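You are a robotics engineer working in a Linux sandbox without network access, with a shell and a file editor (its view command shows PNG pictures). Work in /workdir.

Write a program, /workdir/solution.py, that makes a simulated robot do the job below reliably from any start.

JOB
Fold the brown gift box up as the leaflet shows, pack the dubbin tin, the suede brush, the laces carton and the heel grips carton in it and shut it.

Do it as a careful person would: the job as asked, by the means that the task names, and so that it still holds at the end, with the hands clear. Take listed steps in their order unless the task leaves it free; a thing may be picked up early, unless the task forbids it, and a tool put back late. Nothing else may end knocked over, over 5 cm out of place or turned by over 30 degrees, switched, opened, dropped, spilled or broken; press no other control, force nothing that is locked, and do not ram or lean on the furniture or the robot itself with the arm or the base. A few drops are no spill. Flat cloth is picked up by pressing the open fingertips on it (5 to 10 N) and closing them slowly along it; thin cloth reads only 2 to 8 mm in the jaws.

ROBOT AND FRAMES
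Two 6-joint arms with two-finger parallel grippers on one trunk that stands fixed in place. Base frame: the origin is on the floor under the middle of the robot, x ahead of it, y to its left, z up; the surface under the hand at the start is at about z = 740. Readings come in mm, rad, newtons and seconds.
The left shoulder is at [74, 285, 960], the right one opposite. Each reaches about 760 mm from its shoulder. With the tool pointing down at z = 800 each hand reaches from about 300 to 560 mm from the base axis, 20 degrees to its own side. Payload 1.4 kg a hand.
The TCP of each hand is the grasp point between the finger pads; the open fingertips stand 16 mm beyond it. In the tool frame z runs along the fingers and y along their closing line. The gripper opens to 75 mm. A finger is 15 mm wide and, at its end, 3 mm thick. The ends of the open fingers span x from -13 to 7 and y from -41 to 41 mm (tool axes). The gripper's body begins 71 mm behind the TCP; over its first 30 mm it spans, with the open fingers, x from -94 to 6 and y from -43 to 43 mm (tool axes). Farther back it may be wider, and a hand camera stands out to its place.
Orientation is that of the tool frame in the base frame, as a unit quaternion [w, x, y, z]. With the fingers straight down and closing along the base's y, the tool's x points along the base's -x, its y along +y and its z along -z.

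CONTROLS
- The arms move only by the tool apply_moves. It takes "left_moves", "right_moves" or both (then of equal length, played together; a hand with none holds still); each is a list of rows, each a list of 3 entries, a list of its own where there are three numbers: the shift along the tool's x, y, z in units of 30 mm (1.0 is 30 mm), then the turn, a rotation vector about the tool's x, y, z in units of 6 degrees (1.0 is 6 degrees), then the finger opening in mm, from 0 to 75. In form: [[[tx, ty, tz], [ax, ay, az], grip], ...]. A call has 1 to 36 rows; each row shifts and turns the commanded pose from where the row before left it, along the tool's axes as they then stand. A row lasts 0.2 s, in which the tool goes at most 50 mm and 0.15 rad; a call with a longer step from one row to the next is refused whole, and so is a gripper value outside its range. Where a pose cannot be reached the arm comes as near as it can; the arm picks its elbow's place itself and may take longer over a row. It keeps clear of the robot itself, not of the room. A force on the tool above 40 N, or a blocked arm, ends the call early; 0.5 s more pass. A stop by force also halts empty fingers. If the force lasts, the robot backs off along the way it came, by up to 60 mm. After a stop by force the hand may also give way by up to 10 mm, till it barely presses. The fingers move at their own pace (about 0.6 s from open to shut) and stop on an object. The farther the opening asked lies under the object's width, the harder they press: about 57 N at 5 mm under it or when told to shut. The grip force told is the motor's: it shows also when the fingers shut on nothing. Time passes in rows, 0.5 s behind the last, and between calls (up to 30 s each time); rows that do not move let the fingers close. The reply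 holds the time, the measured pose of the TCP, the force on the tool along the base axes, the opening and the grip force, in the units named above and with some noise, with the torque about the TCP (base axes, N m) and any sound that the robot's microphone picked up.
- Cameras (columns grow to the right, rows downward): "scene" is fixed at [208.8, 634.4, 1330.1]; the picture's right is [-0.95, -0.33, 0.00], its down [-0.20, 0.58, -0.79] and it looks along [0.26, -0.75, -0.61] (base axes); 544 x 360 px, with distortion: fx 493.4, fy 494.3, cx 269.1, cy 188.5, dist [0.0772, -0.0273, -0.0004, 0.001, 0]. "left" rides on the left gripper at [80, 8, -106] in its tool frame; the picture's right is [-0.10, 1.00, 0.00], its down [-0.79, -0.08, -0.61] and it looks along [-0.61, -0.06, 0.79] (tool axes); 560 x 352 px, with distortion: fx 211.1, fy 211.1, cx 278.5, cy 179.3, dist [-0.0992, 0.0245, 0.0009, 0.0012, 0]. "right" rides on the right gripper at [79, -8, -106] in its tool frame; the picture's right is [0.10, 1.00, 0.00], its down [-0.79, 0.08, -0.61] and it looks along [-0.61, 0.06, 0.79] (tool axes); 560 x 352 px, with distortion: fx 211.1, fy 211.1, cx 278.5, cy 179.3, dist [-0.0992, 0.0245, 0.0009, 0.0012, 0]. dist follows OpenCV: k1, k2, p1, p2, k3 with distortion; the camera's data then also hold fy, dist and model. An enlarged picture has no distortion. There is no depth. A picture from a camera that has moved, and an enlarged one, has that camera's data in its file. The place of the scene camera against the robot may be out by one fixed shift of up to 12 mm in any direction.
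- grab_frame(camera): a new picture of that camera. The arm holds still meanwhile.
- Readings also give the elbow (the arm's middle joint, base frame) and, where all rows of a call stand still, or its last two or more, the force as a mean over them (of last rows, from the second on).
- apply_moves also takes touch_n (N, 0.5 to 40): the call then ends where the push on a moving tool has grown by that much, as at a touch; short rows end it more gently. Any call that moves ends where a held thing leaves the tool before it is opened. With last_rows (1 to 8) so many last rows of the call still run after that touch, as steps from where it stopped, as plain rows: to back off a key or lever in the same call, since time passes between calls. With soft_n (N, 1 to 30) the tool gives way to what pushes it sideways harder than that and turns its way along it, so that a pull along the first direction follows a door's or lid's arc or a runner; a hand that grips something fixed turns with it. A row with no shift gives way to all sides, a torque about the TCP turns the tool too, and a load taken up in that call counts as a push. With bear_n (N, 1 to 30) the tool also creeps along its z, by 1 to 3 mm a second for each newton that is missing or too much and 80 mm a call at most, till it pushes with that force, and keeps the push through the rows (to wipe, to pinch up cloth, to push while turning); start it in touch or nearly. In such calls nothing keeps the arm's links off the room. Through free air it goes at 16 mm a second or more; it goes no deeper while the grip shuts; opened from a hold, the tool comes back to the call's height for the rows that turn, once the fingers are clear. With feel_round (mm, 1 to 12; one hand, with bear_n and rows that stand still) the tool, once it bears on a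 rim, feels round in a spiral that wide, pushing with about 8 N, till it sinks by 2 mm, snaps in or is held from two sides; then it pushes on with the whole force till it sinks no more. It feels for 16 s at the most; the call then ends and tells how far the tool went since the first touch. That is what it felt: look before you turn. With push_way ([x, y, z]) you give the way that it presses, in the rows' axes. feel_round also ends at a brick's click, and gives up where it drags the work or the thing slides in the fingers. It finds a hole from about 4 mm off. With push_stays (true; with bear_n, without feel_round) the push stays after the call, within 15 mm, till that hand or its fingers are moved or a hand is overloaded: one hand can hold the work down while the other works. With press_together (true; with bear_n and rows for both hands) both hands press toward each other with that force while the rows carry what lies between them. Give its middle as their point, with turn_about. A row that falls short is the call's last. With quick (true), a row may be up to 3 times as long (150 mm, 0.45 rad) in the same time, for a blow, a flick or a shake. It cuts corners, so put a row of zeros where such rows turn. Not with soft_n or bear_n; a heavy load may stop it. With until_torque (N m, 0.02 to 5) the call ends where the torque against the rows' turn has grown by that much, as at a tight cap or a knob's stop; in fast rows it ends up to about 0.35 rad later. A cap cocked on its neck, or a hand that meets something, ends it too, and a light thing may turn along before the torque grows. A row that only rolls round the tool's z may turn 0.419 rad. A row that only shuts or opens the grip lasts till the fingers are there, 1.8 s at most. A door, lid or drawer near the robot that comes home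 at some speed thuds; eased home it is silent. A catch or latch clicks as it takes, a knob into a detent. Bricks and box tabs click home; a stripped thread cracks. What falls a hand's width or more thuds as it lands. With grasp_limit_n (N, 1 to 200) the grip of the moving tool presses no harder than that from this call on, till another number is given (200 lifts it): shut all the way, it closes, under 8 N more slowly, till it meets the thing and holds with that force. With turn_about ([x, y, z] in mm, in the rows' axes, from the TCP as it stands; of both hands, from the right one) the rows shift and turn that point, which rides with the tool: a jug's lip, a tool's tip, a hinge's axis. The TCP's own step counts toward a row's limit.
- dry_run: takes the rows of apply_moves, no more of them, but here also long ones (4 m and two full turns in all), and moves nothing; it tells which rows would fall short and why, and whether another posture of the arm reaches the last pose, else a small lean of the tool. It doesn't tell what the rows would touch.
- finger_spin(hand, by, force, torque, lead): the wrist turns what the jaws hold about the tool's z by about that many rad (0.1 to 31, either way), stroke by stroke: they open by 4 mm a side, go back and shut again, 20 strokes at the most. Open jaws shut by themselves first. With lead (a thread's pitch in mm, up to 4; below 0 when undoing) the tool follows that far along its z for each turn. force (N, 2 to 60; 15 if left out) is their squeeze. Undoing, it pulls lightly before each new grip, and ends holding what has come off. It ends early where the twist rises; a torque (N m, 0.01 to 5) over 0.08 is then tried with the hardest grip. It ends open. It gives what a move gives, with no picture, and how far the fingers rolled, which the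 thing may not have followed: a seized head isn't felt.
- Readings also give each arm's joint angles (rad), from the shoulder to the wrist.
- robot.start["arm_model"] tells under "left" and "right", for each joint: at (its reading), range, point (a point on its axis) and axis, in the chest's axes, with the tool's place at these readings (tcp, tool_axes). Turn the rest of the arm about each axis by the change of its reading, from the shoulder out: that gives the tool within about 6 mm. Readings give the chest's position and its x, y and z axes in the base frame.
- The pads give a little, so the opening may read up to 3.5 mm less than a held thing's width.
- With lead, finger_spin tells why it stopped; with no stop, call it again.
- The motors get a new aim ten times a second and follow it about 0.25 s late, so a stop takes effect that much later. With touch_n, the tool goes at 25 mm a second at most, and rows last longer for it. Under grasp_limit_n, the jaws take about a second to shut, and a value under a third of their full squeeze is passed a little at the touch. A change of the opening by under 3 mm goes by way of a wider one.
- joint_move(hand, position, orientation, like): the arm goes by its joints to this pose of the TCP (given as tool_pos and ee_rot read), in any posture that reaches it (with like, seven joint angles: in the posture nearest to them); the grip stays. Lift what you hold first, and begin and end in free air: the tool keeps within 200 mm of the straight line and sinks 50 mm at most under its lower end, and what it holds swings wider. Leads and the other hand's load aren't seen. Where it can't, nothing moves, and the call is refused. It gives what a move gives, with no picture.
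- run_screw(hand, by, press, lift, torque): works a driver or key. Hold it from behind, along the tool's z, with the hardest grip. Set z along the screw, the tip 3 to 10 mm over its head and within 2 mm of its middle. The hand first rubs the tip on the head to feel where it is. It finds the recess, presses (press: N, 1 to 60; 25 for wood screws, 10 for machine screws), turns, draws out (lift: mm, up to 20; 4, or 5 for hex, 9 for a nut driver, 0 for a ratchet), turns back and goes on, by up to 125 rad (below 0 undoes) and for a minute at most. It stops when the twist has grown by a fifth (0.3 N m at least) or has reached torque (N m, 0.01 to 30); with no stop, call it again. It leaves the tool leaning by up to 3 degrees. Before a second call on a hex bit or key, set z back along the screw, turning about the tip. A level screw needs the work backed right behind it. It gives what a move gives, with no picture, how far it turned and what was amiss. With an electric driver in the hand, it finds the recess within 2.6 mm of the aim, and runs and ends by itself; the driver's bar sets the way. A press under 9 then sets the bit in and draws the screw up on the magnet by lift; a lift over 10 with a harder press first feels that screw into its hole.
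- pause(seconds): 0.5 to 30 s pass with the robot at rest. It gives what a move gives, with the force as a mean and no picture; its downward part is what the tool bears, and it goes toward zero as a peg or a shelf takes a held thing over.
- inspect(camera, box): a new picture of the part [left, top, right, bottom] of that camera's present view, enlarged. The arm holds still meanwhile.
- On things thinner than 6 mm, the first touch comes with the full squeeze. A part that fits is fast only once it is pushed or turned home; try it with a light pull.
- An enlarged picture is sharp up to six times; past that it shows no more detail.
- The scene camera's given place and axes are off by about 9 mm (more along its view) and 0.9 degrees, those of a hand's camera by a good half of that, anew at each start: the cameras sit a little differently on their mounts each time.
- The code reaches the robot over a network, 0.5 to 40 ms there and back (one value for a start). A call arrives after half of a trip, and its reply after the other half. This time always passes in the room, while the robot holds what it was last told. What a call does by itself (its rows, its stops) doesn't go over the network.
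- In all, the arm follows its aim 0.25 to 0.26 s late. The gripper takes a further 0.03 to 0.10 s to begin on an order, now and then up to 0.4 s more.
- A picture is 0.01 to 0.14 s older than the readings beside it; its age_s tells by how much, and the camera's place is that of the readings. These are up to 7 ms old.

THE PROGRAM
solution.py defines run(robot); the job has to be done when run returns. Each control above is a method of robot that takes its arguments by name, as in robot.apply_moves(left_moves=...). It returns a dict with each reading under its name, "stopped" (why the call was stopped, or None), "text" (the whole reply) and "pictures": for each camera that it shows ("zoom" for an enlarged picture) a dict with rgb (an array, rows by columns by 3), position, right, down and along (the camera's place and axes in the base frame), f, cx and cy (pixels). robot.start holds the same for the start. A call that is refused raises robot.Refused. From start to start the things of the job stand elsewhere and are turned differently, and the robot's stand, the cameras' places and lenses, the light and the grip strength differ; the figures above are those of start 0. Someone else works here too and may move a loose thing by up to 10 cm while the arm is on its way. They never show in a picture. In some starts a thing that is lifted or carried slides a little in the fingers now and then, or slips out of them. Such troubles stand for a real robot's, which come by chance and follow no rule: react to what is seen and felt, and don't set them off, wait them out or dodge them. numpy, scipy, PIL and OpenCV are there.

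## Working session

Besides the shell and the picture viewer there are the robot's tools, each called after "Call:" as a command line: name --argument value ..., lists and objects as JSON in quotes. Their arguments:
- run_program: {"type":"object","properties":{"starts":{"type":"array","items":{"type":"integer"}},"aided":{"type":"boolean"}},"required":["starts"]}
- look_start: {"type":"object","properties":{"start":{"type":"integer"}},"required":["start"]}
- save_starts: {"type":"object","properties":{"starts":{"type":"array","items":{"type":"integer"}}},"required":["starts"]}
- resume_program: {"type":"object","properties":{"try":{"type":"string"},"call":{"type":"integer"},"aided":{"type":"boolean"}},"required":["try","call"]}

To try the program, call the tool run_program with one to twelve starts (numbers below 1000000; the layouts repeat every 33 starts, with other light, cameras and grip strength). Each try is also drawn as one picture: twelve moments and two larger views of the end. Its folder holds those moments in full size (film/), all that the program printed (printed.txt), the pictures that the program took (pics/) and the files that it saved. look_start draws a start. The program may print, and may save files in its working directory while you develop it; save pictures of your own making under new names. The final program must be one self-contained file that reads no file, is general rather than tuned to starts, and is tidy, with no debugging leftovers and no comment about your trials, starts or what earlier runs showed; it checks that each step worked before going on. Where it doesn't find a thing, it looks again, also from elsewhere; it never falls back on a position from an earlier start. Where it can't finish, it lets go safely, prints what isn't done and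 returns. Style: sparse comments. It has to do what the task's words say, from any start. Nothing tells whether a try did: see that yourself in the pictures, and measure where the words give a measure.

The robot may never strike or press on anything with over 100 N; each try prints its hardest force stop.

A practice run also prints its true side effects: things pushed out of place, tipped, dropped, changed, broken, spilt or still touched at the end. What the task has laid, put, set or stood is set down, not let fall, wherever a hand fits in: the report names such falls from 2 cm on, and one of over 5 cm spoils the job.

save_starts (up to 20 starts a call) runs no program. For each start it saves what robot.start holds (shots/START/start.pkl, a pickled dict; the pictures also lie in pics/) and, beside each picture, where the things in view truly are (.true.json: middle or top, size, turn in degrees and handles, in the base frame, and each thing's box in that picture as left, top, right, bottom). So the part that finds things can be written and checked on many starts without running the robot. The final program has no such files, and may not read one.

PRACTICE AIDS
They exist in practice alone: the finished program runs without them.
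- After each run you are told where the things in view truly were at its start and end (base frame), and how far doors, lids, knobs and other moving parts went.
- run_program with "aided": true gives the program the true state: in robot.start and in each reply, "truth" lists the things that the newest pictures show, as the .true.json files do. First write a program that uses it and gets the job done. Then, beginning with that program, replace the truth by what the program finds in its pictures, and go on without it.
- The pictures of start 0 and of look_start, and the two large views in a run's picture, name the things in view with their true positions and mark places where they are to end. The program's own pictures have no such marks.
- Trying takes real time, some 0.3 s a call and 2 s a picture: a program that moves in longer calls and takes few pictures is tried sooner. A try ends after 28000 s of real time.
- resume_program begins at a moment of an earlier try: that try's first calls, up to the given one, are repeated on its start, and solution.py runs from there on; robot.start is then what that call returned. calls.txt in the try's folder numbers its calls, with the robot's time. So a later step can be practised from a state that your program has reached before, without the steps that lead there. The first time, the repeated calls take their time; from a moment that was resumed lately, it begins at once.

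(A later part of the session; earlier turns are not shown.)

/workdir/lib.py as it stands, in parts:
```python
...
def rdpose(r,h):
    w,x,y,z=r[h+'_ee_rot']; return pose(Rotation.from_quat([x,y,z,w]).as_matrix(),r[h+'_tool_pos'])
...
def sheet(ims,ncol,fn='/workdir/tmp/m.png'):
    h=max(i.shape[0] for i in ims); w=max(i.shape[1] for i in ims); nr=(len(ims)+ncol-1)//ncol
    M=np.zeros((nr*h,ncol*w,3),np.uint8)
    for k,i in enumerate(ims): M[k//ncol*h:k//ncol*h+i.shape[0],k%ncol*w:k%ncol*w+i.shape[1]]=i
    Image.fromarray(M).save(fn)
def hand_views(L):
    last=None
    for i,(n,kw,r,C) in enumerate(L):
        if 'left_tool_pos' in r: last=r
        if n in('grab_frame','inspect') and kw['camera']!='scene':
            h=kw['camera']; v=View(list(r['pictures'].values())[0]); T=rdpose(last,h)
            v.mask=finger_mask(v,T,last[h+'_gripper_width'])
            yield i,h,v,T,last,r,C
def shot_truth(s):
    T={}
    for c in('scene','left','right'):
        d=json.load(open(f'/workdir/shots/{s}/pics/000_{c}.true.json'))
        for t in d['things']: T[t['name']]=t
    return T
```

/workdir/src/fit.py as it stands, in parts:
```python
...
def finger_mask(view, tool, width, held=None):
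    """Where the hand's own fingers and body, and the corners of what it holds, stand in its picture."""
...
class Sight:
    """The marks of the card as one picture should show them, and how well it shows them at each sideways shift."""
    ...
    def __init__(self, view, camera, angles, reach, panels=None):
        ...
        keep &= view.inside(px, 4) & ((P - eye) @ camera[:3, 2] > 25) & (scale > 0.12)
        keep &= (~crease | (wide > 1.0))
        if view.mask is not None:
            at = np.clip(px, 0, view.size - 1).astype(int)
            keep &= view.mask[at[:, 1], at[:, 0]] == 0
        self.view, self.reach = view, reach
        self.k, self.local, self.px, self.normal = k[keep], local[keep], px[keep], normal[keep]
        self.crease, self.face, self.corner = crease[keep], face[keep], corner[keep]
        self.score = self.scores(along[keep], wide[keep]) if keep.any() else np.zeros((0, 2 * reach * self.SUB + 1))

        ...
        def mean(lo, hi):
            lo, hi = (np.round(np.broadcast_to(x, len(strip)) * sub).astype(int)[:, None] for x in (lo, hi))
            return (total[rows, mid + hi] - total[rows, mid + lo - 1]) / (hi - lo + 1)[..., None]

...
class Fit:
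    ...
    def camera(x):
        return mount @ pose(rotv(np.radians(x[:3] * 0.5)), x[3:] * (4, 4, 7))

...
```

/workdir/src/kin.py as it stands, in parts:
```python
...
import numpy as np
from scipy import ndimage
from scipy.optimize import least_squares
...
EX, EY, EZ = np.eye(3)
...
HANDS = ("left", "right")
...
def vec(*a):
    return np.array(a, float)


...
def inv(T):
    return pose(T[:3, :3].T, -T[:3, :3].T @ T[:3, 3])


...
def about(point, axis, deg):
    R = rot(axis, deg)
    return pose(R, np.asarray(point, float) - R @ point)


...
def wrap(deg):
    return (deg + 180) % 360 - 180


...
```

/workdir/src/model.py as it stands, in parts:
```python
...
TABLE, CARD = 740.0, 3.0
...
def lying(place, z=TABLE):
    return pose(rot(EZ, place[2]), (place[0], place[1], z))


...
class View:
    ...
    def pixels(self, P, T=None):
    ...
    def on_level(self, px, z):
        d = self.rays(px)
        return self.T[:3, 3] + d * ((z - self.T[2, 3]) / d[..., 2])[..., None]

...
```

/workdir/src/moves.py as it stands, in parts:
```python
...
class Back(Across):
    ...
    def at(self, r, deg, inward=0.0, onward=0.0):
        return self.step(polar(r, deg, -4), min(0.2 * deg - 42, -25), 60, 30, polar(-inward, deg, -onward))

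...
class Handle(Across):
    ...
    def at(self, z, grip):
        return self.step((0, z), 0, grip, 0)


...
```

Call:
run_program --starts '[0,3,9,16]' --aided true

```text
start 0: the program ran to its end; ended at 14 s after 19 calls; force stops 0; side effects: none; picture: runs/071_start0/film.png
truly, at the start (base frame, mm): brown gift box middle [367.0, -118.0, 741.0], turned -68.0 degrees; dubbin tin middle [206.0, 142.0, 751.0], turned -173.0 degrees; brown gift box inside top [369.0, -118.0, 743.0], turned -68.0 degrees; suede brush middle [353.0, 160.0, 753.0], turned -151.0 degrees; laces carton middle [397.0, -375.0, 749.0], turned -166.0 degrees; heel grips carton middle [220.0, -340.0, 749.0], turned -87.0 degrees; brown gift box left side middle [321.0, -4.0, 741.0], turned to 0.0 degrees (shut 90.0, open 0.0); brown gift box left front ear middle [237.0, -39.0, 741.0], turned to -0.0 degrees (shut 90.0, open 0.0); brown gift box left back ear middle [404.0, 29.0, 741.0], turned to 0.0 degrees (shut 90.0, open 0.0); brown gift box right front ear middle [329.0, -267.0, 741.0], turned to -0.0 degrees (shut 90.0, open 0.0); brown gift box right side middle [414.0, -233.0, 741.0], turned to 0.0 degrees (shut 90.0, open 0.0); brown gift box front wall middle [285.0, -152.0, 741.0], turned to -0.0 degrees (shut 90.0, open 0.0); brown gift box wall top middle [262.0, -161.0, 741.0], turned to -0.0 degrees (shut 90.0, open 0.0); brown gift box inner wall middle [239.0, -170.0, 741.0], turned to 0.0 degrees (shut 90.0, open 0.0); brown gift box left lid wing middle [488.0, 52.0, 741.0], turned to 0.0 degrees (shut 90.0, open 0.0); brown gift box back wall middle [450.0, -85.0, 741.0], turned to -0.0 degrees (shut 90.0, open 0.0)
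truly, at the end (base frame, mm): brown gift box middle [367.0, -118.0, 741.0], turned -68.0 degrees; dubbin tin middle [206.0, 142.0, 751.0], turned -173.0 degrees; brown gift box inside top [369.0, -118.0, 743.0], turned -68.0 degrees; suede brush middle [353.0, 160.0, 753.0], turned -151.0 degrees; laces carton middle [397.0, -375.0, 749.0], turned -166.0 degrees; heel grips carton middle [220.0, -340.0, 749.0], turned -87.0 degrees; skate wheel middle [242.0, 377.0, 776.0], turned 0.0 degrees; brown gift box right front ear middle [329.0, -267.0, 741.0], turned to -0.0 degrees (shut 90.0, open 0.0); thumb nut middle [323.0, 362.0, 756.0], turned -90.0 degrees; brown gift box right side middle [414.0, -233.0, 741.0], turned to 0.0 degrees (shut 90.0, open 0.0); toe stop middle [385.0, 362.0, 769.0], turned -90.0 degrees; yellow cone cushion middle [323.0, 417.0, 754.0], turned -90.0 degrees; skate wheel middle [242.0, 457.0, 776.0], turned 0.0 degrees; parts board middle [363.0, 417.0, 759.0], turned -90.0 degrees; cushion washer middle [388.0, 417.0, 760.0], turned -90.0 degrees; blue barrel cushion middle [323.0, 472.0, 754.0], turned -90.0 degrees
truly, parts that move: brown gift box left side turns from 90 (shut) to 0 (open) degrees: 0 at the start, 0 to 0 on the way, 0 at the end; brown gift box left front ear turns from 90 (shut) to 0 (open) degrees: -0 at the start, -0 to -0 on the way, -0 at the end; brown gift box left back ear turns from 90 (shut) to 0 (open) degrees: 0 at the start, 0 to 0 on the way, 0 at the end; brown gift box right front ear turns from 90 (shut) to 0 (open) degrees: -0 at the start, -0 to -0 on the way, -0 at the end; brown gift box right side turns from 90 (shut) to 0 (open) degrees: 0 at the start, 0 to 0 on the way, 0 at the end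; brown gift box front wall turns from 90 (shut) to 0 (open) degrees: -0 at the start, -0 to -0 on the way, -0 at the end; brown gift box wall top turns from 90 (shut) to 0 (open) degrees: -0 at the start, -0 to -0 on the way, -0 at the end; brown gift box inner wall turns from 90 (shut) to 0 (open) degrees: 0 at the start, 0 to 0 on the way, 0 at the end
mount left [  81.3    7.3 -106.3] 0.5304149389266968
8 look left True q=0.51 n=319 box[367, -118, 741]y22t0
mount right [  79.1   -6.4 -101.2] 0.6109766364097595
10 look right True q=0.50 n=320 box[367, -118, 741]y22t0
dubbin tin left -25
suede brush left 0
laces carton right 0
no grasp heel grips carton
CKPT survey call 19

start 3: the program ran to its end; ended at 22 s after 21 calls; force stops 0; side effects: none; picture: runs/071_start3/film.png
truly, at the start (base frame, mm): brown gift box middle [437.0, -162.0, 741.0], turned -68.0 degrees; dubbin tin middle [456.0, 93.0, 751.0], turned 79.0 degrees; brown gift box inside top [439.0, -161.0, 743.0], turned -68.0 degrees; suede brush middle [573.0, 135.0, 753.0], turned 148.0 degrees; laces carton middle [389.0, -449.0, 749.0], turned 77.0 degrees; heel grips carton middle [566.0, -340.0, 749.0], turned -28.0 degrees; skate wheel middle [342.0, 357.0, 776.0], turned 0.0 degrees; skate wheel middle [342.0, 277.0, 776.0], turned 0.0 degrees; brown gift box wall top middle [332.0, -205.0, 741.0], turned to -0.0 degrees (shut 90.0, open 0.0); brown gift box front wall middle [355.0, -196.0, 741.0], turned to -0.0 degrees (shut 90.0, open 0.0); brown gift box inner wall middle [309.0, -214.0, 741.0], turned to 0.0 degrees (shut 90.0, open 0.0); brown gift box right front ear middle [400.0, -310.0, 741.0], turned to -0.0 degrees (shut 90.0, open 0.0); blue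 barrel cushion middle [423.0, 372.0, 754.0], turned -90.0 degrees; yellow cone cushion middle [423.0, 317.0, 754.0], turned -90.0 degrees; brown gift box right side middle [484.0, -276.0, 741.0], turned to 0.0 degrees (shut 90.0, open 0.0); thumb nut middle [423.0, 262.0, 756.0], turned -90.0 degrees
truly, at the end (base frame, mm): brown gift box middle [437.0, -162.0, 741.0], turned -68.0 degrees; dubbin tin middle [456.0, 93.0, 751.0], turned 79.0 degrees; brown gift box inside top [439.0, -161.0, 743.0], turned -68.0 degrees; suede brush middle [573.0, 135.0, 753.0], turned 148.0 degrees; laces carton middle [389.0, -449.0, 749.0], turned 77.0 degrees; heel grips carton middle [566.0, -340.0, 749.0], turned -28.0 degrees; brown gift box right side middle [484.0, -276.0, 741.0], turned to 0.0 degrees (shut 90.0, open 0.0); brown gift box right back ear middle [566.0, -242.0, 741.0], turned to 0.0 degrees (shut 90.0, open 0.0); skate wheel middle [342.0, 277.0, 776.0], turned 0.0 degrees; brown gift box right front ear middle [400.0, -310.0, 741.0], turned to -0.0 degrees (shut 90.0, open 0.0); brown gift box right lid wing middle [643.0, -199.0, 741.0], turned to 0.0 degrees (shut 90.0, open 0.0); thumb nut middle [423.0, 262.0, 756.0], turned -90.0 degrees; yellow cone cushion middle [423.0, 317.0, 754.0], turned -90.0 degrees; blue barrel cushion middle [423.0, 372.0, 754.0], turned -90.0 degrees; brown gift box back wall middle [520.0, -128.0, 741.0], turned to -0.0 degrees (shut 90.0, open 0.0); parts board middle [463.0, 317.0, 759.0], turned -90.0 degrees
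truly, parts that move: brown gift box wall top turns from 90 (shut) to 0 (open) degrees: -0 at the start, -0 to -0 on the way, -0 at the end; brown gift box front wall turns from 90 (shut) to 0 (open) degrees: -0 at the start, -0 to -0 on the way, -0 at the end; brown gift box inner wall turns from 90 (shut) to 0 (open) degrees: 0 at the start, 0 to 0 on the way, 0 at the end; brown gift box right front ear turns from 90 (shut) to 0 (open) degrees: -0 at the start, -0 to -0 on the way, -0 at the end; brown gift box right side turns from 90 (shut) to 0 (open) degrees: 0 at the start, 0 to 0 on the way, 0 at the end; brown gift box left front ear turns from 90 (shut) to 0 (open) degrees: -0 at the start, -0 to -0 on the way, -0 at the end; brown gift box left back ear turns from 90 (shut) to 0 (open) degrees: 0 at the start, 0 to 0 on the way, 0 at the end; brown gift box left lid wing turns from 90 (shut) to 0 (open) degrees: 0 at the start, 0 to 0 on the way, 0 at the end
mount left [  77.9    8.7 -110.6] 0.4714495539665222
8 look left True q=0.51 n=315 box[437, -162, 741]y22t0
mount right [ 73.6  -7.8 -94.1] 0.5859324336051941
10 look right True q=0.47 n=322 box[437, -162, 741]y22t0
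dubbin tin left 0
suede brush left 30
laces carton right 0
heel grips carton right 15
CKPT survey call 21

start 9: the program ran to its end; ended at 27 s after 21 calls; force stops 0; side effects: none; picture: runs/071_start9/film.png
truly, at the start (base frame, mm): brown gift box middle [425.0, -47.0, 741.0], turned -100.0 degrees; dubbin tin middle [694.0, 100.0, 751.0], turned 32.0 degrees; brown gift box inside top [427.0, -48.0, 743.0], turned -100.0 degrees; suede brush middle [387.0, 214.0, 753.0], turned -109.0 degrees; laces carton middle [394.0, -270.0, 749.0], turned 88.0 degrees; heel grips carton middle [484.0, -351.0, 749.0], turned -156.0 degrees; brown gift box left front ear middle [358.0, 90.0, 741.0], turned to -0.0 degrees (shut 90.0, open 0.0); brown gift box wall top middle [313.0, -27.0, 741.0], turned to -0.0 degrees (shut 90.0, open 0.0); brown gift box inner wall middle [289.0, -22.0, 741.0], turned to 0.0 degrees (shut 90.0, open 0.0); brown gift box front wall middle [337.0, -31.0, 741.0], turned to -0.0 degrees (shut 90.0, open 0.0); brown gift box left side middle [447.0, 74.0, 741.0], turned to 0.0 degrees (shut 90.0, open 0.0); brown gift box right front ear middle [313.0, -152.0, 741.0], turned to -0.0 degrees (shut 90.0, open 0.0); brown gift box right side middle [403.0, -168.0, 741.0], turned to 0.0 degrees (shut 90.0, open 0.0); brown gift box left back ear middle [535.0, 58.0, 741.0], turned to 0.0 degrees (shut 90.0, open 0.0); brown gift box right back ear middle [490.0, -184.0, 741.0], turned to 0.0 degrees (shut 90.0, open 0.0); brown gift box back wall middle [513.0, -63.0, 741.0], turned to -0.0 degrees (shut 90.0, open 0.0)
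truly, at the end (base frame, mm): brown gift box middle [425.0, -47.0, 741.0], turned -100.0 degrees; dubbin tin middle [694.0, 100.0, 751.0], turned 32.0 degrees; brown gift box inside top [427.0, -48.0, 743.0], turned -100.0 degrees; suede brush middle [387.0, 214.0, 753.0], turned -109.0 degrees; laces carton middle [394.0, -270.0, 749.0], turned 88.0 degrees; heel grips carton middle [484.0, -351.0, 749.0], turned -156.0 degrees; skate wheel middle [342.0, 377.0, 776.0], turned 0.0 degrees; brown gift box right back ear middle [490.0, -184.0, 741.0], turned to 0.0 degrees (shut 90.0, open 0.0); brown gift box right lid wing middle [578.0, -190.0, 741.0], turned to 0.0 degrees (shut 90.0, open 0.0); brown gift box right side middle [403.0, -168.0, 741.0], turned to 0.0 degrees (shut 90.0, open 0.0); toe stop middle [485.0, 362.0, 769.0], turned -90.0 degrees; brown gift box right front ear middle [313.0, -152.0, 741.0], turned to -0.0 degrees (shut 90.0, open 0.0); brown gift box left front ear middle [358.0, 90.0, 741.0], turned to -0.0 degrees (shut 90.0, open 0.0); parts board middle [463.0, 417.0, 759.0], turned -90.0 degrees; brown gift box back wall middle [513.0, -63.0, 741.0], turned to -0.0 degrees (shut 90.0, open 0.0); brown gift box lid middle [596.0, -78.0, 741.0], turned to -0.0 degrees (shut 90.0, open 0.0)
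truly, parts that move: brown gift box left front ear turns from 90 (shut) to 0 (open) degrees: -0 at the start, -0 to -0 on the way, -0 at the end; brown gift box wall top turns from 90 (shut) to 0 (open) degrees: -0 at the start, -0 to -0 on the way, -0 at the end; brown gift box inner wall turns from 90 (shut) to 0 (open) degrees: 0 at the start, 0 to 0 on the way, 0 at the end; brown gift box front wall turns from 90 (shut) to 0 (open) degrees: -0 at the start, -0 to -0 on the way, -0 at the end; brown gift box left side turns from 90 (shut) to 0 (open) degrees: 0 at the start, 0 to 0 on the way, 0 at the end; brown gift box right front ear turns from 90 (shut) to 0 (open) degrees: -0 at the start, -0 to -0 on the way, -0 at the end; brown gift box right side turns from 90 (shut) to 0 (open) degrees: 0 at the start, 0 to 0 on the way, 0 at the end; brown gift box left back ear turns from 90 (shut) to 0 (open) degrees: 0 at the start, 0 to 0 on the way, 0 at the end
mount left [  82.5   13.5 -106.1] 0.5573753118515015
8 look left True q=0.53 n=263 box[425, -47, 741]y-10t0
mount right [  75.6  -10.7 -101.4] 0.6502874493598938
10 look right True q=0.50 n=287 box[425, -47, 741]y-10t0
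dubbin tin left 45
suede brush left 0
laces carton right 0
heel grips carton right 0
CKPT survey call 21

start 16: the program ran to its end; ended at 29 s after 21 calls; force stops 0; side effects: none; picture: runs/071_start16/film.png
truly, at the start (base frame, mm): brown gift box middle [356.0, -104.0, 741.0], turned -91.0 degrees; dubbin tin middle [329.0, 202.0, 751.0], turned -132.0 degrees; brown gift box inside top [358.0, -104.0, 743.0], turned -91.0 degrees; suede brush middle [516.0, 87.0, 753.0], turned 54.0 degrees; laces carton middle [403.0, -363.0, 749.0], turned -78.0 degrees; heel grips carton middle [571.0, -320.0, 749.0], turned 142.0 degrees; brown gift box right side middle [354.0, -227.0, 741.0], turned to 0.0 degrees (shut 90.0, open 0.0); brown gift box left side middle [358.0, 19.0, 741.0], turned to 0.0 degrees (shut 90.0, open 0.0); brown gift box left front ear middle [267.0, 20.0, 741.0], turned to -0.0 degrees (shut 90.0, open 0.0); brown gift box right front ear middle [263.0, -226.0, 741.0], turned to -0.0 degrees (shut 90.0, open 0.0); brown gift box right back ear middle [443.0, -229.0, 741.0], turned to 0.0 degrees (shut 90.0, open 0.0); brown gift box left back ear middle [447.0, 17.0, 741.0], turned to 0.0 degrees (shut 90.0, open 0.0); brown gift box right lid wing middle [530.0, -220.0, 741.0], turned to 0.0 degrees (shut 90.0, open 0.0); brown gift box front wall middle [267.0, -103.0, 741.0], turned to -0.0 degrees (shut 90.0, open 0.0); brown gift box wall top middle [242.0, -102.0, 741.0], turned to -0.0 degrees (shut 90.0, open 0.0); brown gift box back wall middle [445.0, -106.0, 741.0], turned to -0.0 degrees (shut 90.0, open 0.0)
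truly, at the end (base frame, mm): brown gift box middle [356.0, -104.0, 741.0], turned -91.0 degrees; dubbin tin middle [329.0, 202.0, 751.0], turned -132.0 degrees; brown gift box inside top [358.0, -104.0, 743.0], turned -91.0 degrees; suede brush middle [516.0, 87.0, 753.0], turned 54.0 degrees; heel grips carton middle [571.0, -320.0, 749.0], turned 142.0 degrees; skate wheel middle [292.0, 327.0, 776.0], turned 0.0 degrees; brown gift box right lid wing middle [530.0, -220.0, 741.0], turned to 0.0 degrees (shut 90.0, open 0.0); skate wheel middle [292.0, 407.0, 776.0], turned 0.0 degrees; thumb nut middle [373.0, 312.0, 756.0], turned -90.0 degrees; brown gift box right back ear middle [443.0, -229.0, 741.0], turned to 0.0 degrees (shut 90.0, open 0.0); yellow cone cushion middle [373.0, 367.0, 754.0], turned -90.0 degrees; toe stop middle [435.0, 312.0, 769.0], turned -90.0 degrees; blue barrel cushion middle [373.0, 422.0, 754.0], turned -90.0 degrees; parts board middle [413.0, 367.0, 759.0], turned -90.0 degrees; cushion washer middle [438.0, 367.0, 760.0], turned -90.0 degrees; brown gift box lid middle [529.0, -107.0, 741.0], turned to -0.0 degrees (shut 90.0, open 0.0)
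truly, parts that move: brown gift box right side turns from 90 (shut) to 0 (open) degrees: 0 at the start, 0 to 0 on the way, 0 at the end; brown gift box left side turns from 90 (shut) to 0 (open) degrees: 0 at the start, 0 to 0 on the way, 0 at the end; brown gift box left front ear turns from 90 (shut) to 0 (open) degrees: -0 at the start, -0 to -0 on the way, -0 at the end; brown gift box right front ear turns from 90 (shut) to 0 (open) degrees: -0 at the start, -0 to -0 on the way, -0 at the end; brown gift box right back ear turns from 90 (shut) to 0 (open) degrees: 0 at the start, 0 to 0 on the way, 0 at the end; brown gift box left back ear turns from 90 (shut) to 0 (open) degrees: 0 at the start, 0 to 0 on the way, 0 at the end; brown gift box right lid wing turns from 90 (shut) to 0 (open) degrees: 0 at the start, 0 to 0 on the way, 0 at the end; brown gift box front wall turns from 90 (shut) to 0 (open) degrees: -0 at the start, -0 to -0 on the way, -0 at the end
mount left [  77.8    8.3 -104.5] 0.651152491569519
8 look left True q=0.54 n=330 box[356, -104, 741]y-1t0
mount right [  79.    -9.4 -103.1] 0.6502936482429504
10 look right True q=0.55 n=332 box[356, -104, 741]y-1t0
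dubbin tin left 0
suede brush left 0
laces carton right 0
heel grips carton right 15
CKPT survey call 21
```

```bash
cd /workdir; ls -ld --time-style=full-iso runs/07*
```

```text
drwxr-xr-x 4 agent agent 4096 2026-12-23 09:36:12.232192456 +0000 runs/070_start4
drwxr-xr-x 4 agent agent 4096 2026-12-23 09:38:49.144199075 +0000 runs/071_start0
drwxr-xr-x 4 agent agent 4096 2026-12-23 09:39:11.208200005 +0000 runs/071_start16
drwxr-xr-x 4 agent agent 4096 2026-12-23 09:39:01.520199597 +0000 runs/071_start3
drwxr-xr-x 4 agent agent 4096 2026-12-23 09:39:07.344199842 +0000 runs/071_start9
```

```bash
cd /workdir; cat > tmp/v1.py <<'E'
from lib import *
ims=[]
for d in sys.argv[2:]:
    L=pickle.load(open(f'runs/{d}/log.pkl','rb')); P=[(i,list(r['pictures'].values())[0]) for i,(n,kw,r,C) in enumerate(L) if n in('inspect','grab_frame')]
    for k in eval(sys.argv[1]):
        i,p=P[min(k,len(P)-1)]; im=p['rgb'].copy(); print(im.shape,end=''); cv2.putText(im,f'{d} {i}',(3,14),0,.5,(255,255,0),1); ims.append(im[:400,:560])
sheet(ims,len(eval(sys.argv[1])))
E
./py tmp/v1.py "(2,3,7)" 071_start0 071_start3 071_start9 071_start16
```

```text
(358, 544, 3)(358, 544, 3)(352, 560, 3)(358, 544, 3)(358, 544, 3)(352, 560, 3)(358, 544, 3)(358, 544, 3)(352, 560, 3)(358, 544, 3)(358, 544, 3)(352, 560, 3)
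```

View /workdir/tmp/m.png

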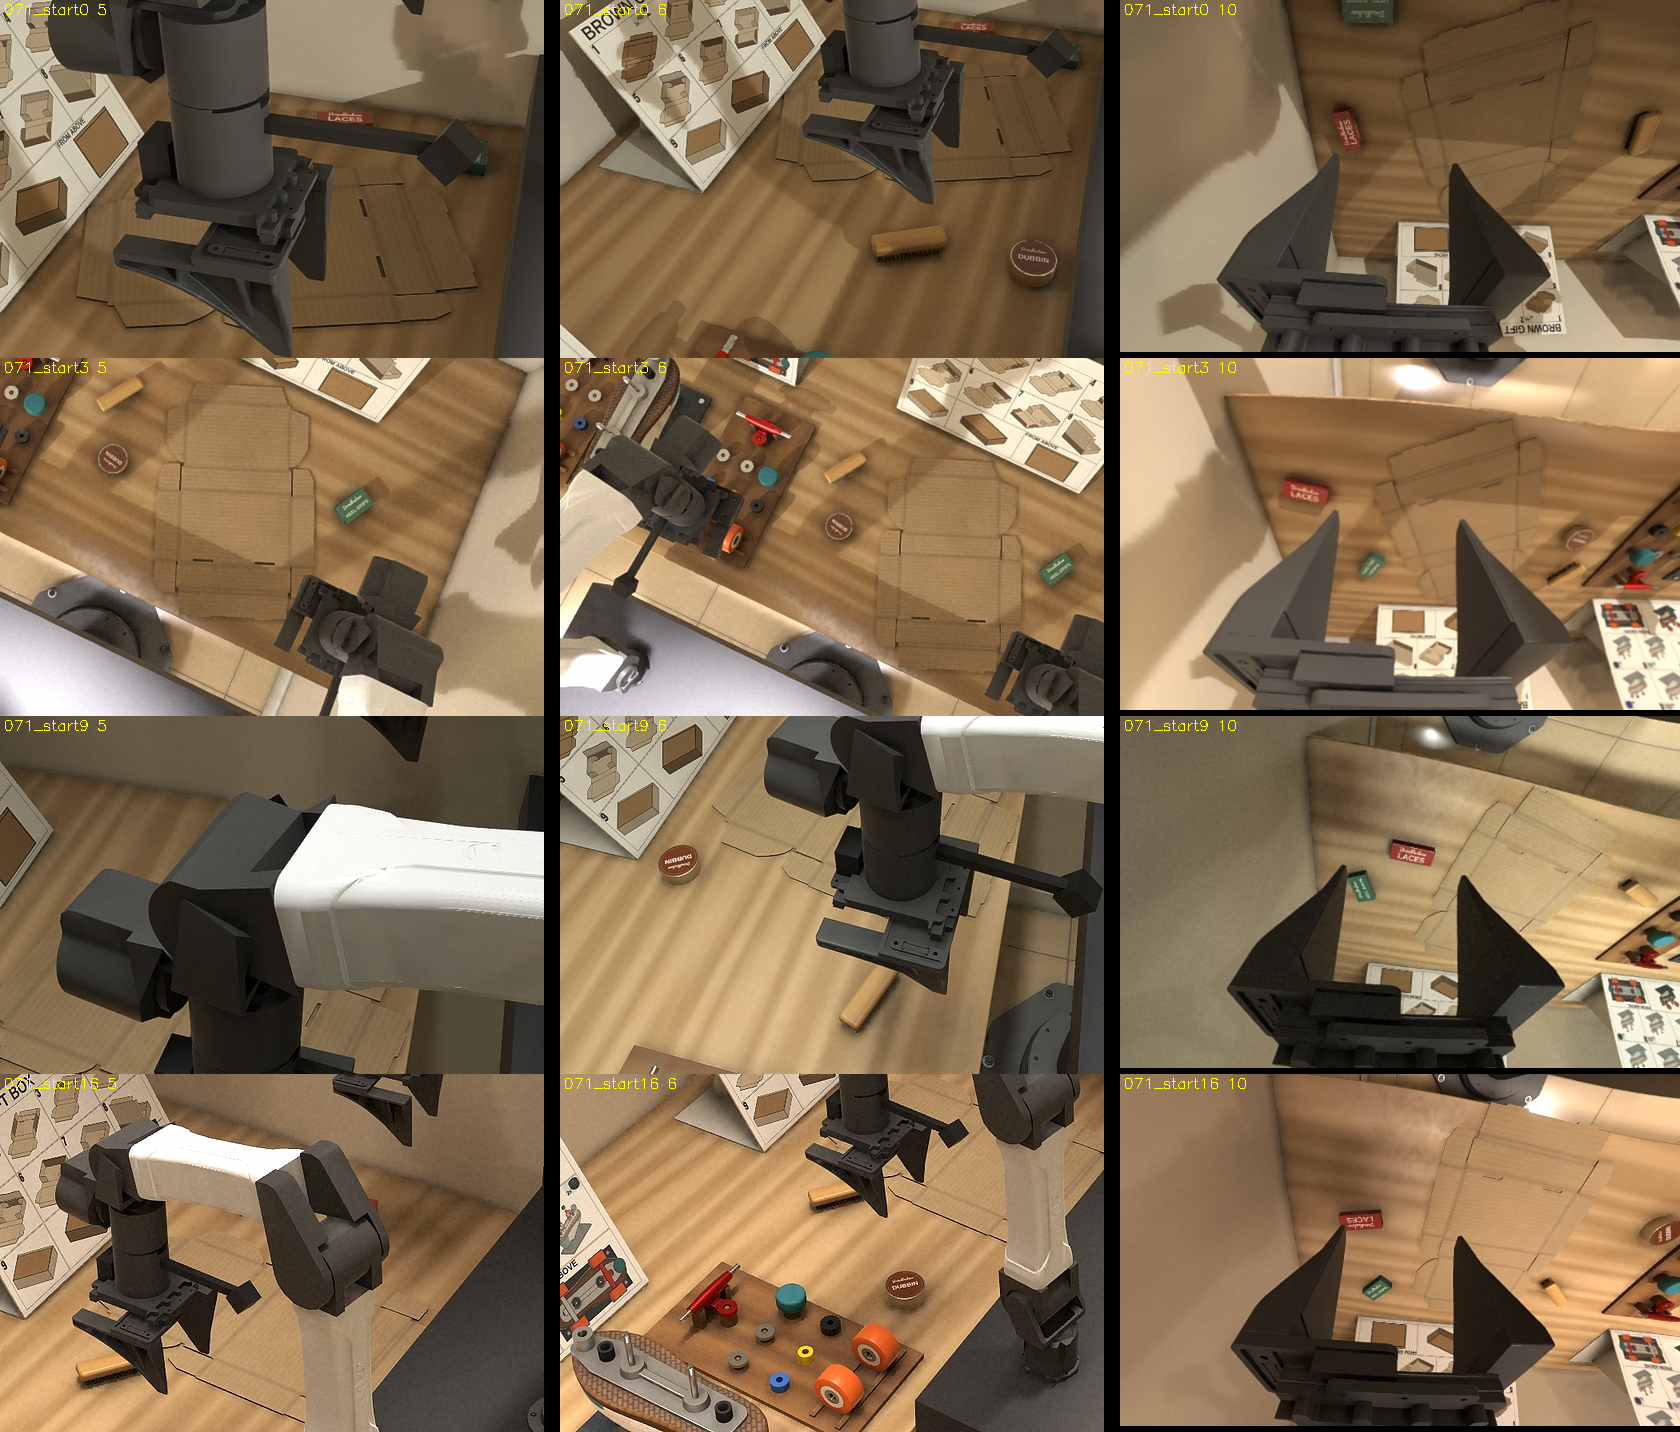

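```bash
cd /workdir; echo "kin model motion fit search world plan moves job" > order.txt; cat > src/search.py <<'E'


# ---------------------------------------------------------------- searching pictures

class Plane:
    """A picture as it would look from above at one level, in a square round a point."""

    def __init__(self, view, camera, z, centre, half, cell):
        self.view, self.camera, self.z, self.cell = view, camera, z, cell
        self.n = fft.next_fast_len(int(2 * half / cell))
        self.origin = np.asarray(centre[:2], float) - self.n * cell / 2
        fine = (np.indices((2 * self.n, 2 * self.n)).transpose(1, 2, 0) / 2 - 0.25) * cell + self.origin
        points = np.dstack([fine, np.full(fine.shape[:2], z)])
        px = np.where(((points - camera[:3, 3]) @ camera[:3, 2] > 20)[..., None], view.pixels(points, camera), -9)
        tones = cv2.remap(view.tones(), px.astype(np.float32), None, cv2.INTER_LINEAR, borderValue=(0, 0, 0, 1))
        seen = cv2.erode((tones[..., 3] < 0.01).astype(np.uint8), np.ones((7, 7), np.uint8))
        light = cv2.GaussianBlur(tones[..., :3], (0, 0), 0.8) * np.float32([1, 1.2, 1.2])
        slope = cv2.Sobel(light, -1, 0, 1) + 1j * cv2.Sobel(light, -1, 1, 0)
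        power = (abs(slope) ** 2).sum(2)
        field = seen * (slope * slope).sum(2) / (power + 6 * np.median(power[seen > 0] if seen.any() else power) + 1e-6)
        self.tones, field = (a.reshape(self.n, 2, self.n, 2, -1).mean((1, 3)) for a in (tones, field))
        near, far = (ndimage.gaussian_filter(field[..., 0], s) for s in (0.9, 4))
        self.edges = fft.fft2((near - far).astype(np.complex64))

    def match(self, offsets, normals):
        """For each cell, how well edges with these normals lie at these offsets from it."""
        pattern = np.zeros((self.n, self.n), np.complex64)
        np.add.at(pattern, tuple(np.round(offsets / self.cell).astype(int).T % self.n), (normals @ (1, 1j)) ** 2)
        return fft.ifft2(self.edges * fft.fft2(pattern).conj()).real

    def peaks(self, values, turns, centre, radius, count, spacing):
        """The best places (value, x, y, turn) within the radius of the centre, from a map for each turn."""
        cells = np.indices((self.n, self.n)).transpose(1, 2, 0) * self.cell + self.origin
        values, found = np.where(np.linalg.norm(cells - centre[:2], axis=2) < radius, values, -9e9), []
        for _ in range(count):
            k, i, j = np.unravel_index(values.argmax(), values.shape)
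            found.append((values[k, i, j], *cells[i, j], turns[k]))
            r = int(spacing / self.cell)
            values[abs(wrap(turns - turns[k])) < 25, max(i - r, 0):i + r + 1, max(j - r, 0):j + r + 1] = -9e9
        return found


def search_box(view, camera, angles, centre, radius, turns):
    """Likely places of the box, the best first."""
    plane, maps = Plane(view, camera, TABLE + 2, centre, radius + 200, 3.0), []
    down = View({"rgb": view.rgb[:1, :1], "right": EY, "down": EX, "along": -EZ, "position": camera[:3, 3], "f": 200, "cx": 9e3, "cy": 9e3})
    down.size = vec(18e3, 18e3)
    for turn in turns:
        sight = Sight(down, inv(lying((*centre[:2], turn))) @ down.T, angles, 0)
        maps.append(plane.match(down.on_level(sight.px, plane.z)[:, :2] - centre[:2], sight.normal[:, ::-1]))
    return plane.peaks(np.array(maps), turns, centre, radius, 4, 25)
E
sed -i 's/^from scipy import ndimage/from scipy import fft, ndimage/' src/kin.py
python3 - <<'E'
p='/workdir/src/fit.py'; s=open(p).read()
s=s.replace("if keep.any() else np.zeros((0, 2 * reach * self.SUB + 1))","if keep.any() and reach else np.zeros((0, 2 * reach * self.SUB + 1))")
open(p,'w').write(s)
E
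cat > tmp/s1.py <<'E'
from lib import *
from multiprocessing import Pool
def f(s):
    st=pickle.load(open(f'shots/{s}/start.pkl','rb')); v=View(st['pictures']['scene']); b=shot_truth(s)['brown gift box']; t=time.time()
    c=search_box(v,v.T,{},vec(430,-90),260,np.arange(-180,180,2.))
    return f"{s} {time.time()-t:.1f}s "+' | '.join(f"{x[0]:.0f} ({x[1]-b['centre'][0]:.0f},{x[2]-b['centre'][1]:.0f},{wrap(x[3]-b['yaw']-90):.0f})" for x in c)
with Pool(2) as p: print('\n'.join(p.map(f,range(33))))
E
./py tmp/s1.py
```

```text
0 0.7s 52 (6,-5,0) | 35 (9,-5,-180) | 29 (-30,-23,2) | 28 (-99,-17,-112)
1 0.5s 48 (18,1,0) | 33 (-120,211,100) | 32 (12,1,-180) | 31 (-117,-41,112)
2 0.5s 45 (9,-5,0) | 30 (12,-5,-180) | 24 (-24,-11,0) | 23 (3,40,2)
3 0.5s 16 (-82,-105,-106) | 15 (-7,-180,170) | 15 (-130,300,-24) | 15 (-148,-102,-112)
4 0.6s 30 (4,-22,-1) | 26 (91,-277,-167) | 24 (64,-304,109) | 24 (94,-277,13)
5 0.7s 58 (-17,13,0) | 39 (-14,13,-180) | 33 (-62,19,-178) | 31 (28,-92,6)
6 0.5s 55 (4,7,1) | 36 (-152,-185,-111) | 36 (4,7,-179) | 35 (-11,46,-1)
7 0.5s 28 (11,23,0) | 25 (-46,-115,80) | 22 (-49,206,80) | 21 (-49,53,80)
8 0.5s 69 (17,-14,0) | 46 (14,-11,-180) | 43 (-58,-281,22) | 39 (-28,7,-178)
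9 0.6s 37 (23,26,0) | 32 (-157,62,-78) | 32 (56,-106,16) | 31 (-157,-61,100)
10 0.5s 48 (3,-12,1) | 34 (6,-12,-179) | 27 (-42,3,-179) | 27 (-39,0,1)
11 0.5s 24 (-12,-6,1) | 21 (-105,-99,-105) | 19 (-78,-246,-79) | 19 (-27,234,-107)
12 0.5s 49 (-10,11,-1) | 40 (-109,95,-31) | 39 (-109,2,-31) | 39 (-109,32,-31)
13 0.5s 45 (-12,6,-1) | 29 (-102,87,97) | 29 (-165,-111,-81) | 29 (-168,-81,-81)
14 0.5s 21 (-22,-216,44) | 17 (-16,-213,-136) | 17 (-55,66,66) | 17 (-178,-171,-78)
15 0.5s 34 (-5,-4,0) | 30 (-119,-46,-60) | 30 (-119,-31,122) | 29 (-119,44,122)
16 0.5s 20 (317,-55,145) | 19 (326,-13,147) | 18 (98,-151,-179) | 15 (146,-235,127)
17 0.5s 44 (3,10,0) | 32 (-87,-131,-104) | 31 (3,10,-180) | 30 (-87,-164,-104)
18 0.6s 38 (1,15,1) | 33 (-35,-219,11) | 33 (28,-225,-171) | 32 (-86,-180,11)
19 0.6s 36 (-264,-16,95) | 35 (-303,191,-173) | 34 (-267,-16,-85) | 34 (-264,26,95)
20 0.6s 56 (-7,-7,0) | 38 (-10,-4,-180) | 33 (-43,17,0) | 30 (-49,17,-178)
21 0.5s 49 (6,-3,1) | 34 (-213,51,7) | 31 (-213,96,7) | 31 (0,-3,179)
22 0.5s 49 (9,7,-1) | 37 (12,4,179) | 30 (-27,28,1) | 28 (-33,34,-179)
23 0.5s 57 (-17,7,-1) | 43 (-11,4,179) | 41 (-62,4,-179) | 35 (-65,49,179)
24 0.5s 28 (4,-14,1) | 27 (-242,61,-69) | 27 (-35,274,23) | 26 (214,28,-95)
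25 0.5s 65 (-15,-7,1) | 40 (-12,-10,-179) | 35 (-12,32,1) | 33 (-51,-7,1)
26 0.5s 19 (4,1,-1) | 19 (-59,34,47) | 18 (40,184,-95) | 18 (67,277,-1)
27 0.6s 33 (-15,-10,1) | 30 (-114,50,-111) | 28 (-114,101,-111) | 27 (-87,-235,-93)
28 0.5s 22 (21,-289,-88) | 18 (120,-145,-46) | 18 (201,-208,-102) | 18 (117,-139,132)
29 0.5s 37 (-5,-8,0) | 26 (-155,-152,-16) | 25 (-77,145,50) | 25 (-194,-56,-20)
30 0.5s 63 (5,10,-1) | 48 (5,10,179) | 35 (-70,-149,101) | 35 (-103,-167,11)
31 0.5s 22 (6,-5,1) | 22 (-105,253,33) | 18 (-144,193,161) | 18 (-42,253,33)
32 0.6s 21 (-68,67,-103) | 20 (-71,232,-105) | 19 (-110,67,-101) | 19 (55,274,167)
```

```bash
cd /workdir; cat > tmp/s1.py <<'E'
from lib import *
from multiprocessing import Pool
def f(s):
    st=pickle.load(open(f'shots/{s}/start.pkl','rb')); b=shot_truth(s)['brown gift box']; out=f'{s} '
    for h in HANDS:
        v=View(st['pictures'][h]); v.mask=finger_mask(v,rdpose(st,h),75); C=[]
        for a,e in product((-3,0,3),(-3,0,3)):
            cam=about(v.T[:3,3],EX,a)@about(v.T[:3,3],EY,e)@v.T
            C+=[(*x,a,e) for x in search_box(v,cam,{},vec(430,-90),260,np.arange(-180,180,3.))[:1]]
        c=sorted(C)[::-1][:2]+[C[4]]
        out+=' | '.join(f"{x[0]:.0f} ({x[1]-b['centre'][0]:.0f},{x[2]-b['centre'][1]:.0f},{wrap(x[3]-b['yaw']-90):.0f})" for x in c)+'  ||  '
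    return out
with Pool(2) as p: print('\n'.join(p.map(f,(0,1,2,3,4,7,11,14,16,19,24,26,28,31,32))))
for d in('071_start3','071_start16'):
    L=pickle.load(open(f'runs/{d}/log.pkl','rb')); b=shot_truth(int(d[9:]))['brown gift box']
    for i in(1,2):
        v=View(L[i][2]['pictures']['zoom']); c=search_box(v,v.T,{},vec(430,-90),260,np.arange(-180,180,2.))
        print(d,' | '.join(f"{x[0]:.0f} ({x[1]-b['centre'][0]:.0f},{x[2]-b['centre'][1]:.0f},{wrap(x[3]-b['yaw']-90):.0f})" for x in c))
E
time ./py tmp/s1.py
```

```text
0 37 (-3,-5,-1) | 35 (-21,1,2) | 24 (-3,-23,-1)  ||  44 (3,-8,2) | 42 (-18,-11,2) | 42 (-18,-11,2)  ||  
1 30 (-93,253,101) | 29 (-6,19,2) | 29 (-6,19,2)  ||  29 (6,1,-1) | 28 (-81,274,5) | 29 (6,1,-1)  ||  
2 39 (-51,-38,-7) | 33 (-72,-23,-4) | 26 (-57,-2,-7)  ||  36 (-12,7,-4) | 35 (6,-14,-4) | 26 (-129,-341,167)  ||  
3 26 (-61,312,65) | 24 (-79,321,-118) | 20 (-106,294,65)  ||  36 (-19,0,2) | 35 (-16,-21,2) | 36 (-19,0,2)  ||  
4 34 (-68,-61,94) | 33 (-89,-58,94) | 29 (-74,8,4)  ||  49 (-14,5,4) | 41 (-14,-16,4) | 49 (-14,5,4)  ||  
7 28 (17,-1,0) | 27 (-79,209,96) | 28 (17,-1,0)  ||  36 (8,-13,0) | 34 (-10,5,-3) | 34 (-10,5,-3)  ||  
11 34 (33,21,1) | 32 (-60,192,-14) | 34 (33,21,1)  ||  33 (-3,0,1) | 29 (-3,21,1) | 25 (-36,-237,73)  ||  
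14 37 (14,6,0) | 31 (-169,234,108) | 31 (-169,234,108)  ||  35 (2,12,0) | 33 (23,-6,3) | 25 (-25,264,-162)  ||  
16 40 (-16,-7,1) | 36 (20,11,-2) | 28 (2,-13,-2)  ||  46 (23,-10,1) | 41 (5,-13,1) | 27 (8,11,-2)  ||  
19 35 (-33,-4,-4) | 29 (-72,356,179) | 27 (-75,356,179)  ||  39 (-6,5,2) | 33 (-24,23,2) | 39 (-6,5,2)  ||  
24 30 (-29,145,87) | 30 (-14,271,-6) | 29 (-41,289,87)  ||  34 (1,4,-3) | 27 (-20,1,-3) | 22 (85,238,87)  ||  
26 34 (-14,13,1) | 31 (4,31,1) | 34 (-14,13,1)  ||  36 (-20,1,-2) | 32 (1,-23,-2) | 31 (316,-68,-131)  ||  
28 34 (0,-4,1) | 32 (-18,-1,1) | 34 (0,-4,1)  ||  45 (-3,29,-2) | 42 (18,5,-2) | 42 (18,5,-2)  ||  
31 33 (-87,238,-62) | 32 (-69,295,-62) | 31 (-69,271,-62)  ||  36 (-144,238,31) | 34 (-123,301,31) | 34 (-123,301,31)  ||  
32 30 (-107,253,80) | 30 (-107,280,-10) | 27 (-104,229,-103)  ||  34 (-119,175,-103) | 32 (-119,226,-103) | 32 (-119,226,-103)  ||  
071_start3 32 (-4,12,0) | 20 (-4,12,-180) | 17 (-7,-180,170) | 15 (-190,-24,74)
071_start3 32 (-4,12,0) | 19 (-4,12,178) | 17 (-130,300,-24) | 15 (-151,222,68)
071_start16 26 (-34,-25,-1) | 19 (131,-40,173) | 19 (-37,-28,-179) | 17 (-28,-151,87)
071_start16 26 (-34,-25,-1) | 18 (131,-40,173) | 18 (-34,-28,-179) | 18 (-13,218,-1)
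real	0m54.864s
user	1m30.531s
sys	0m8.699s
```

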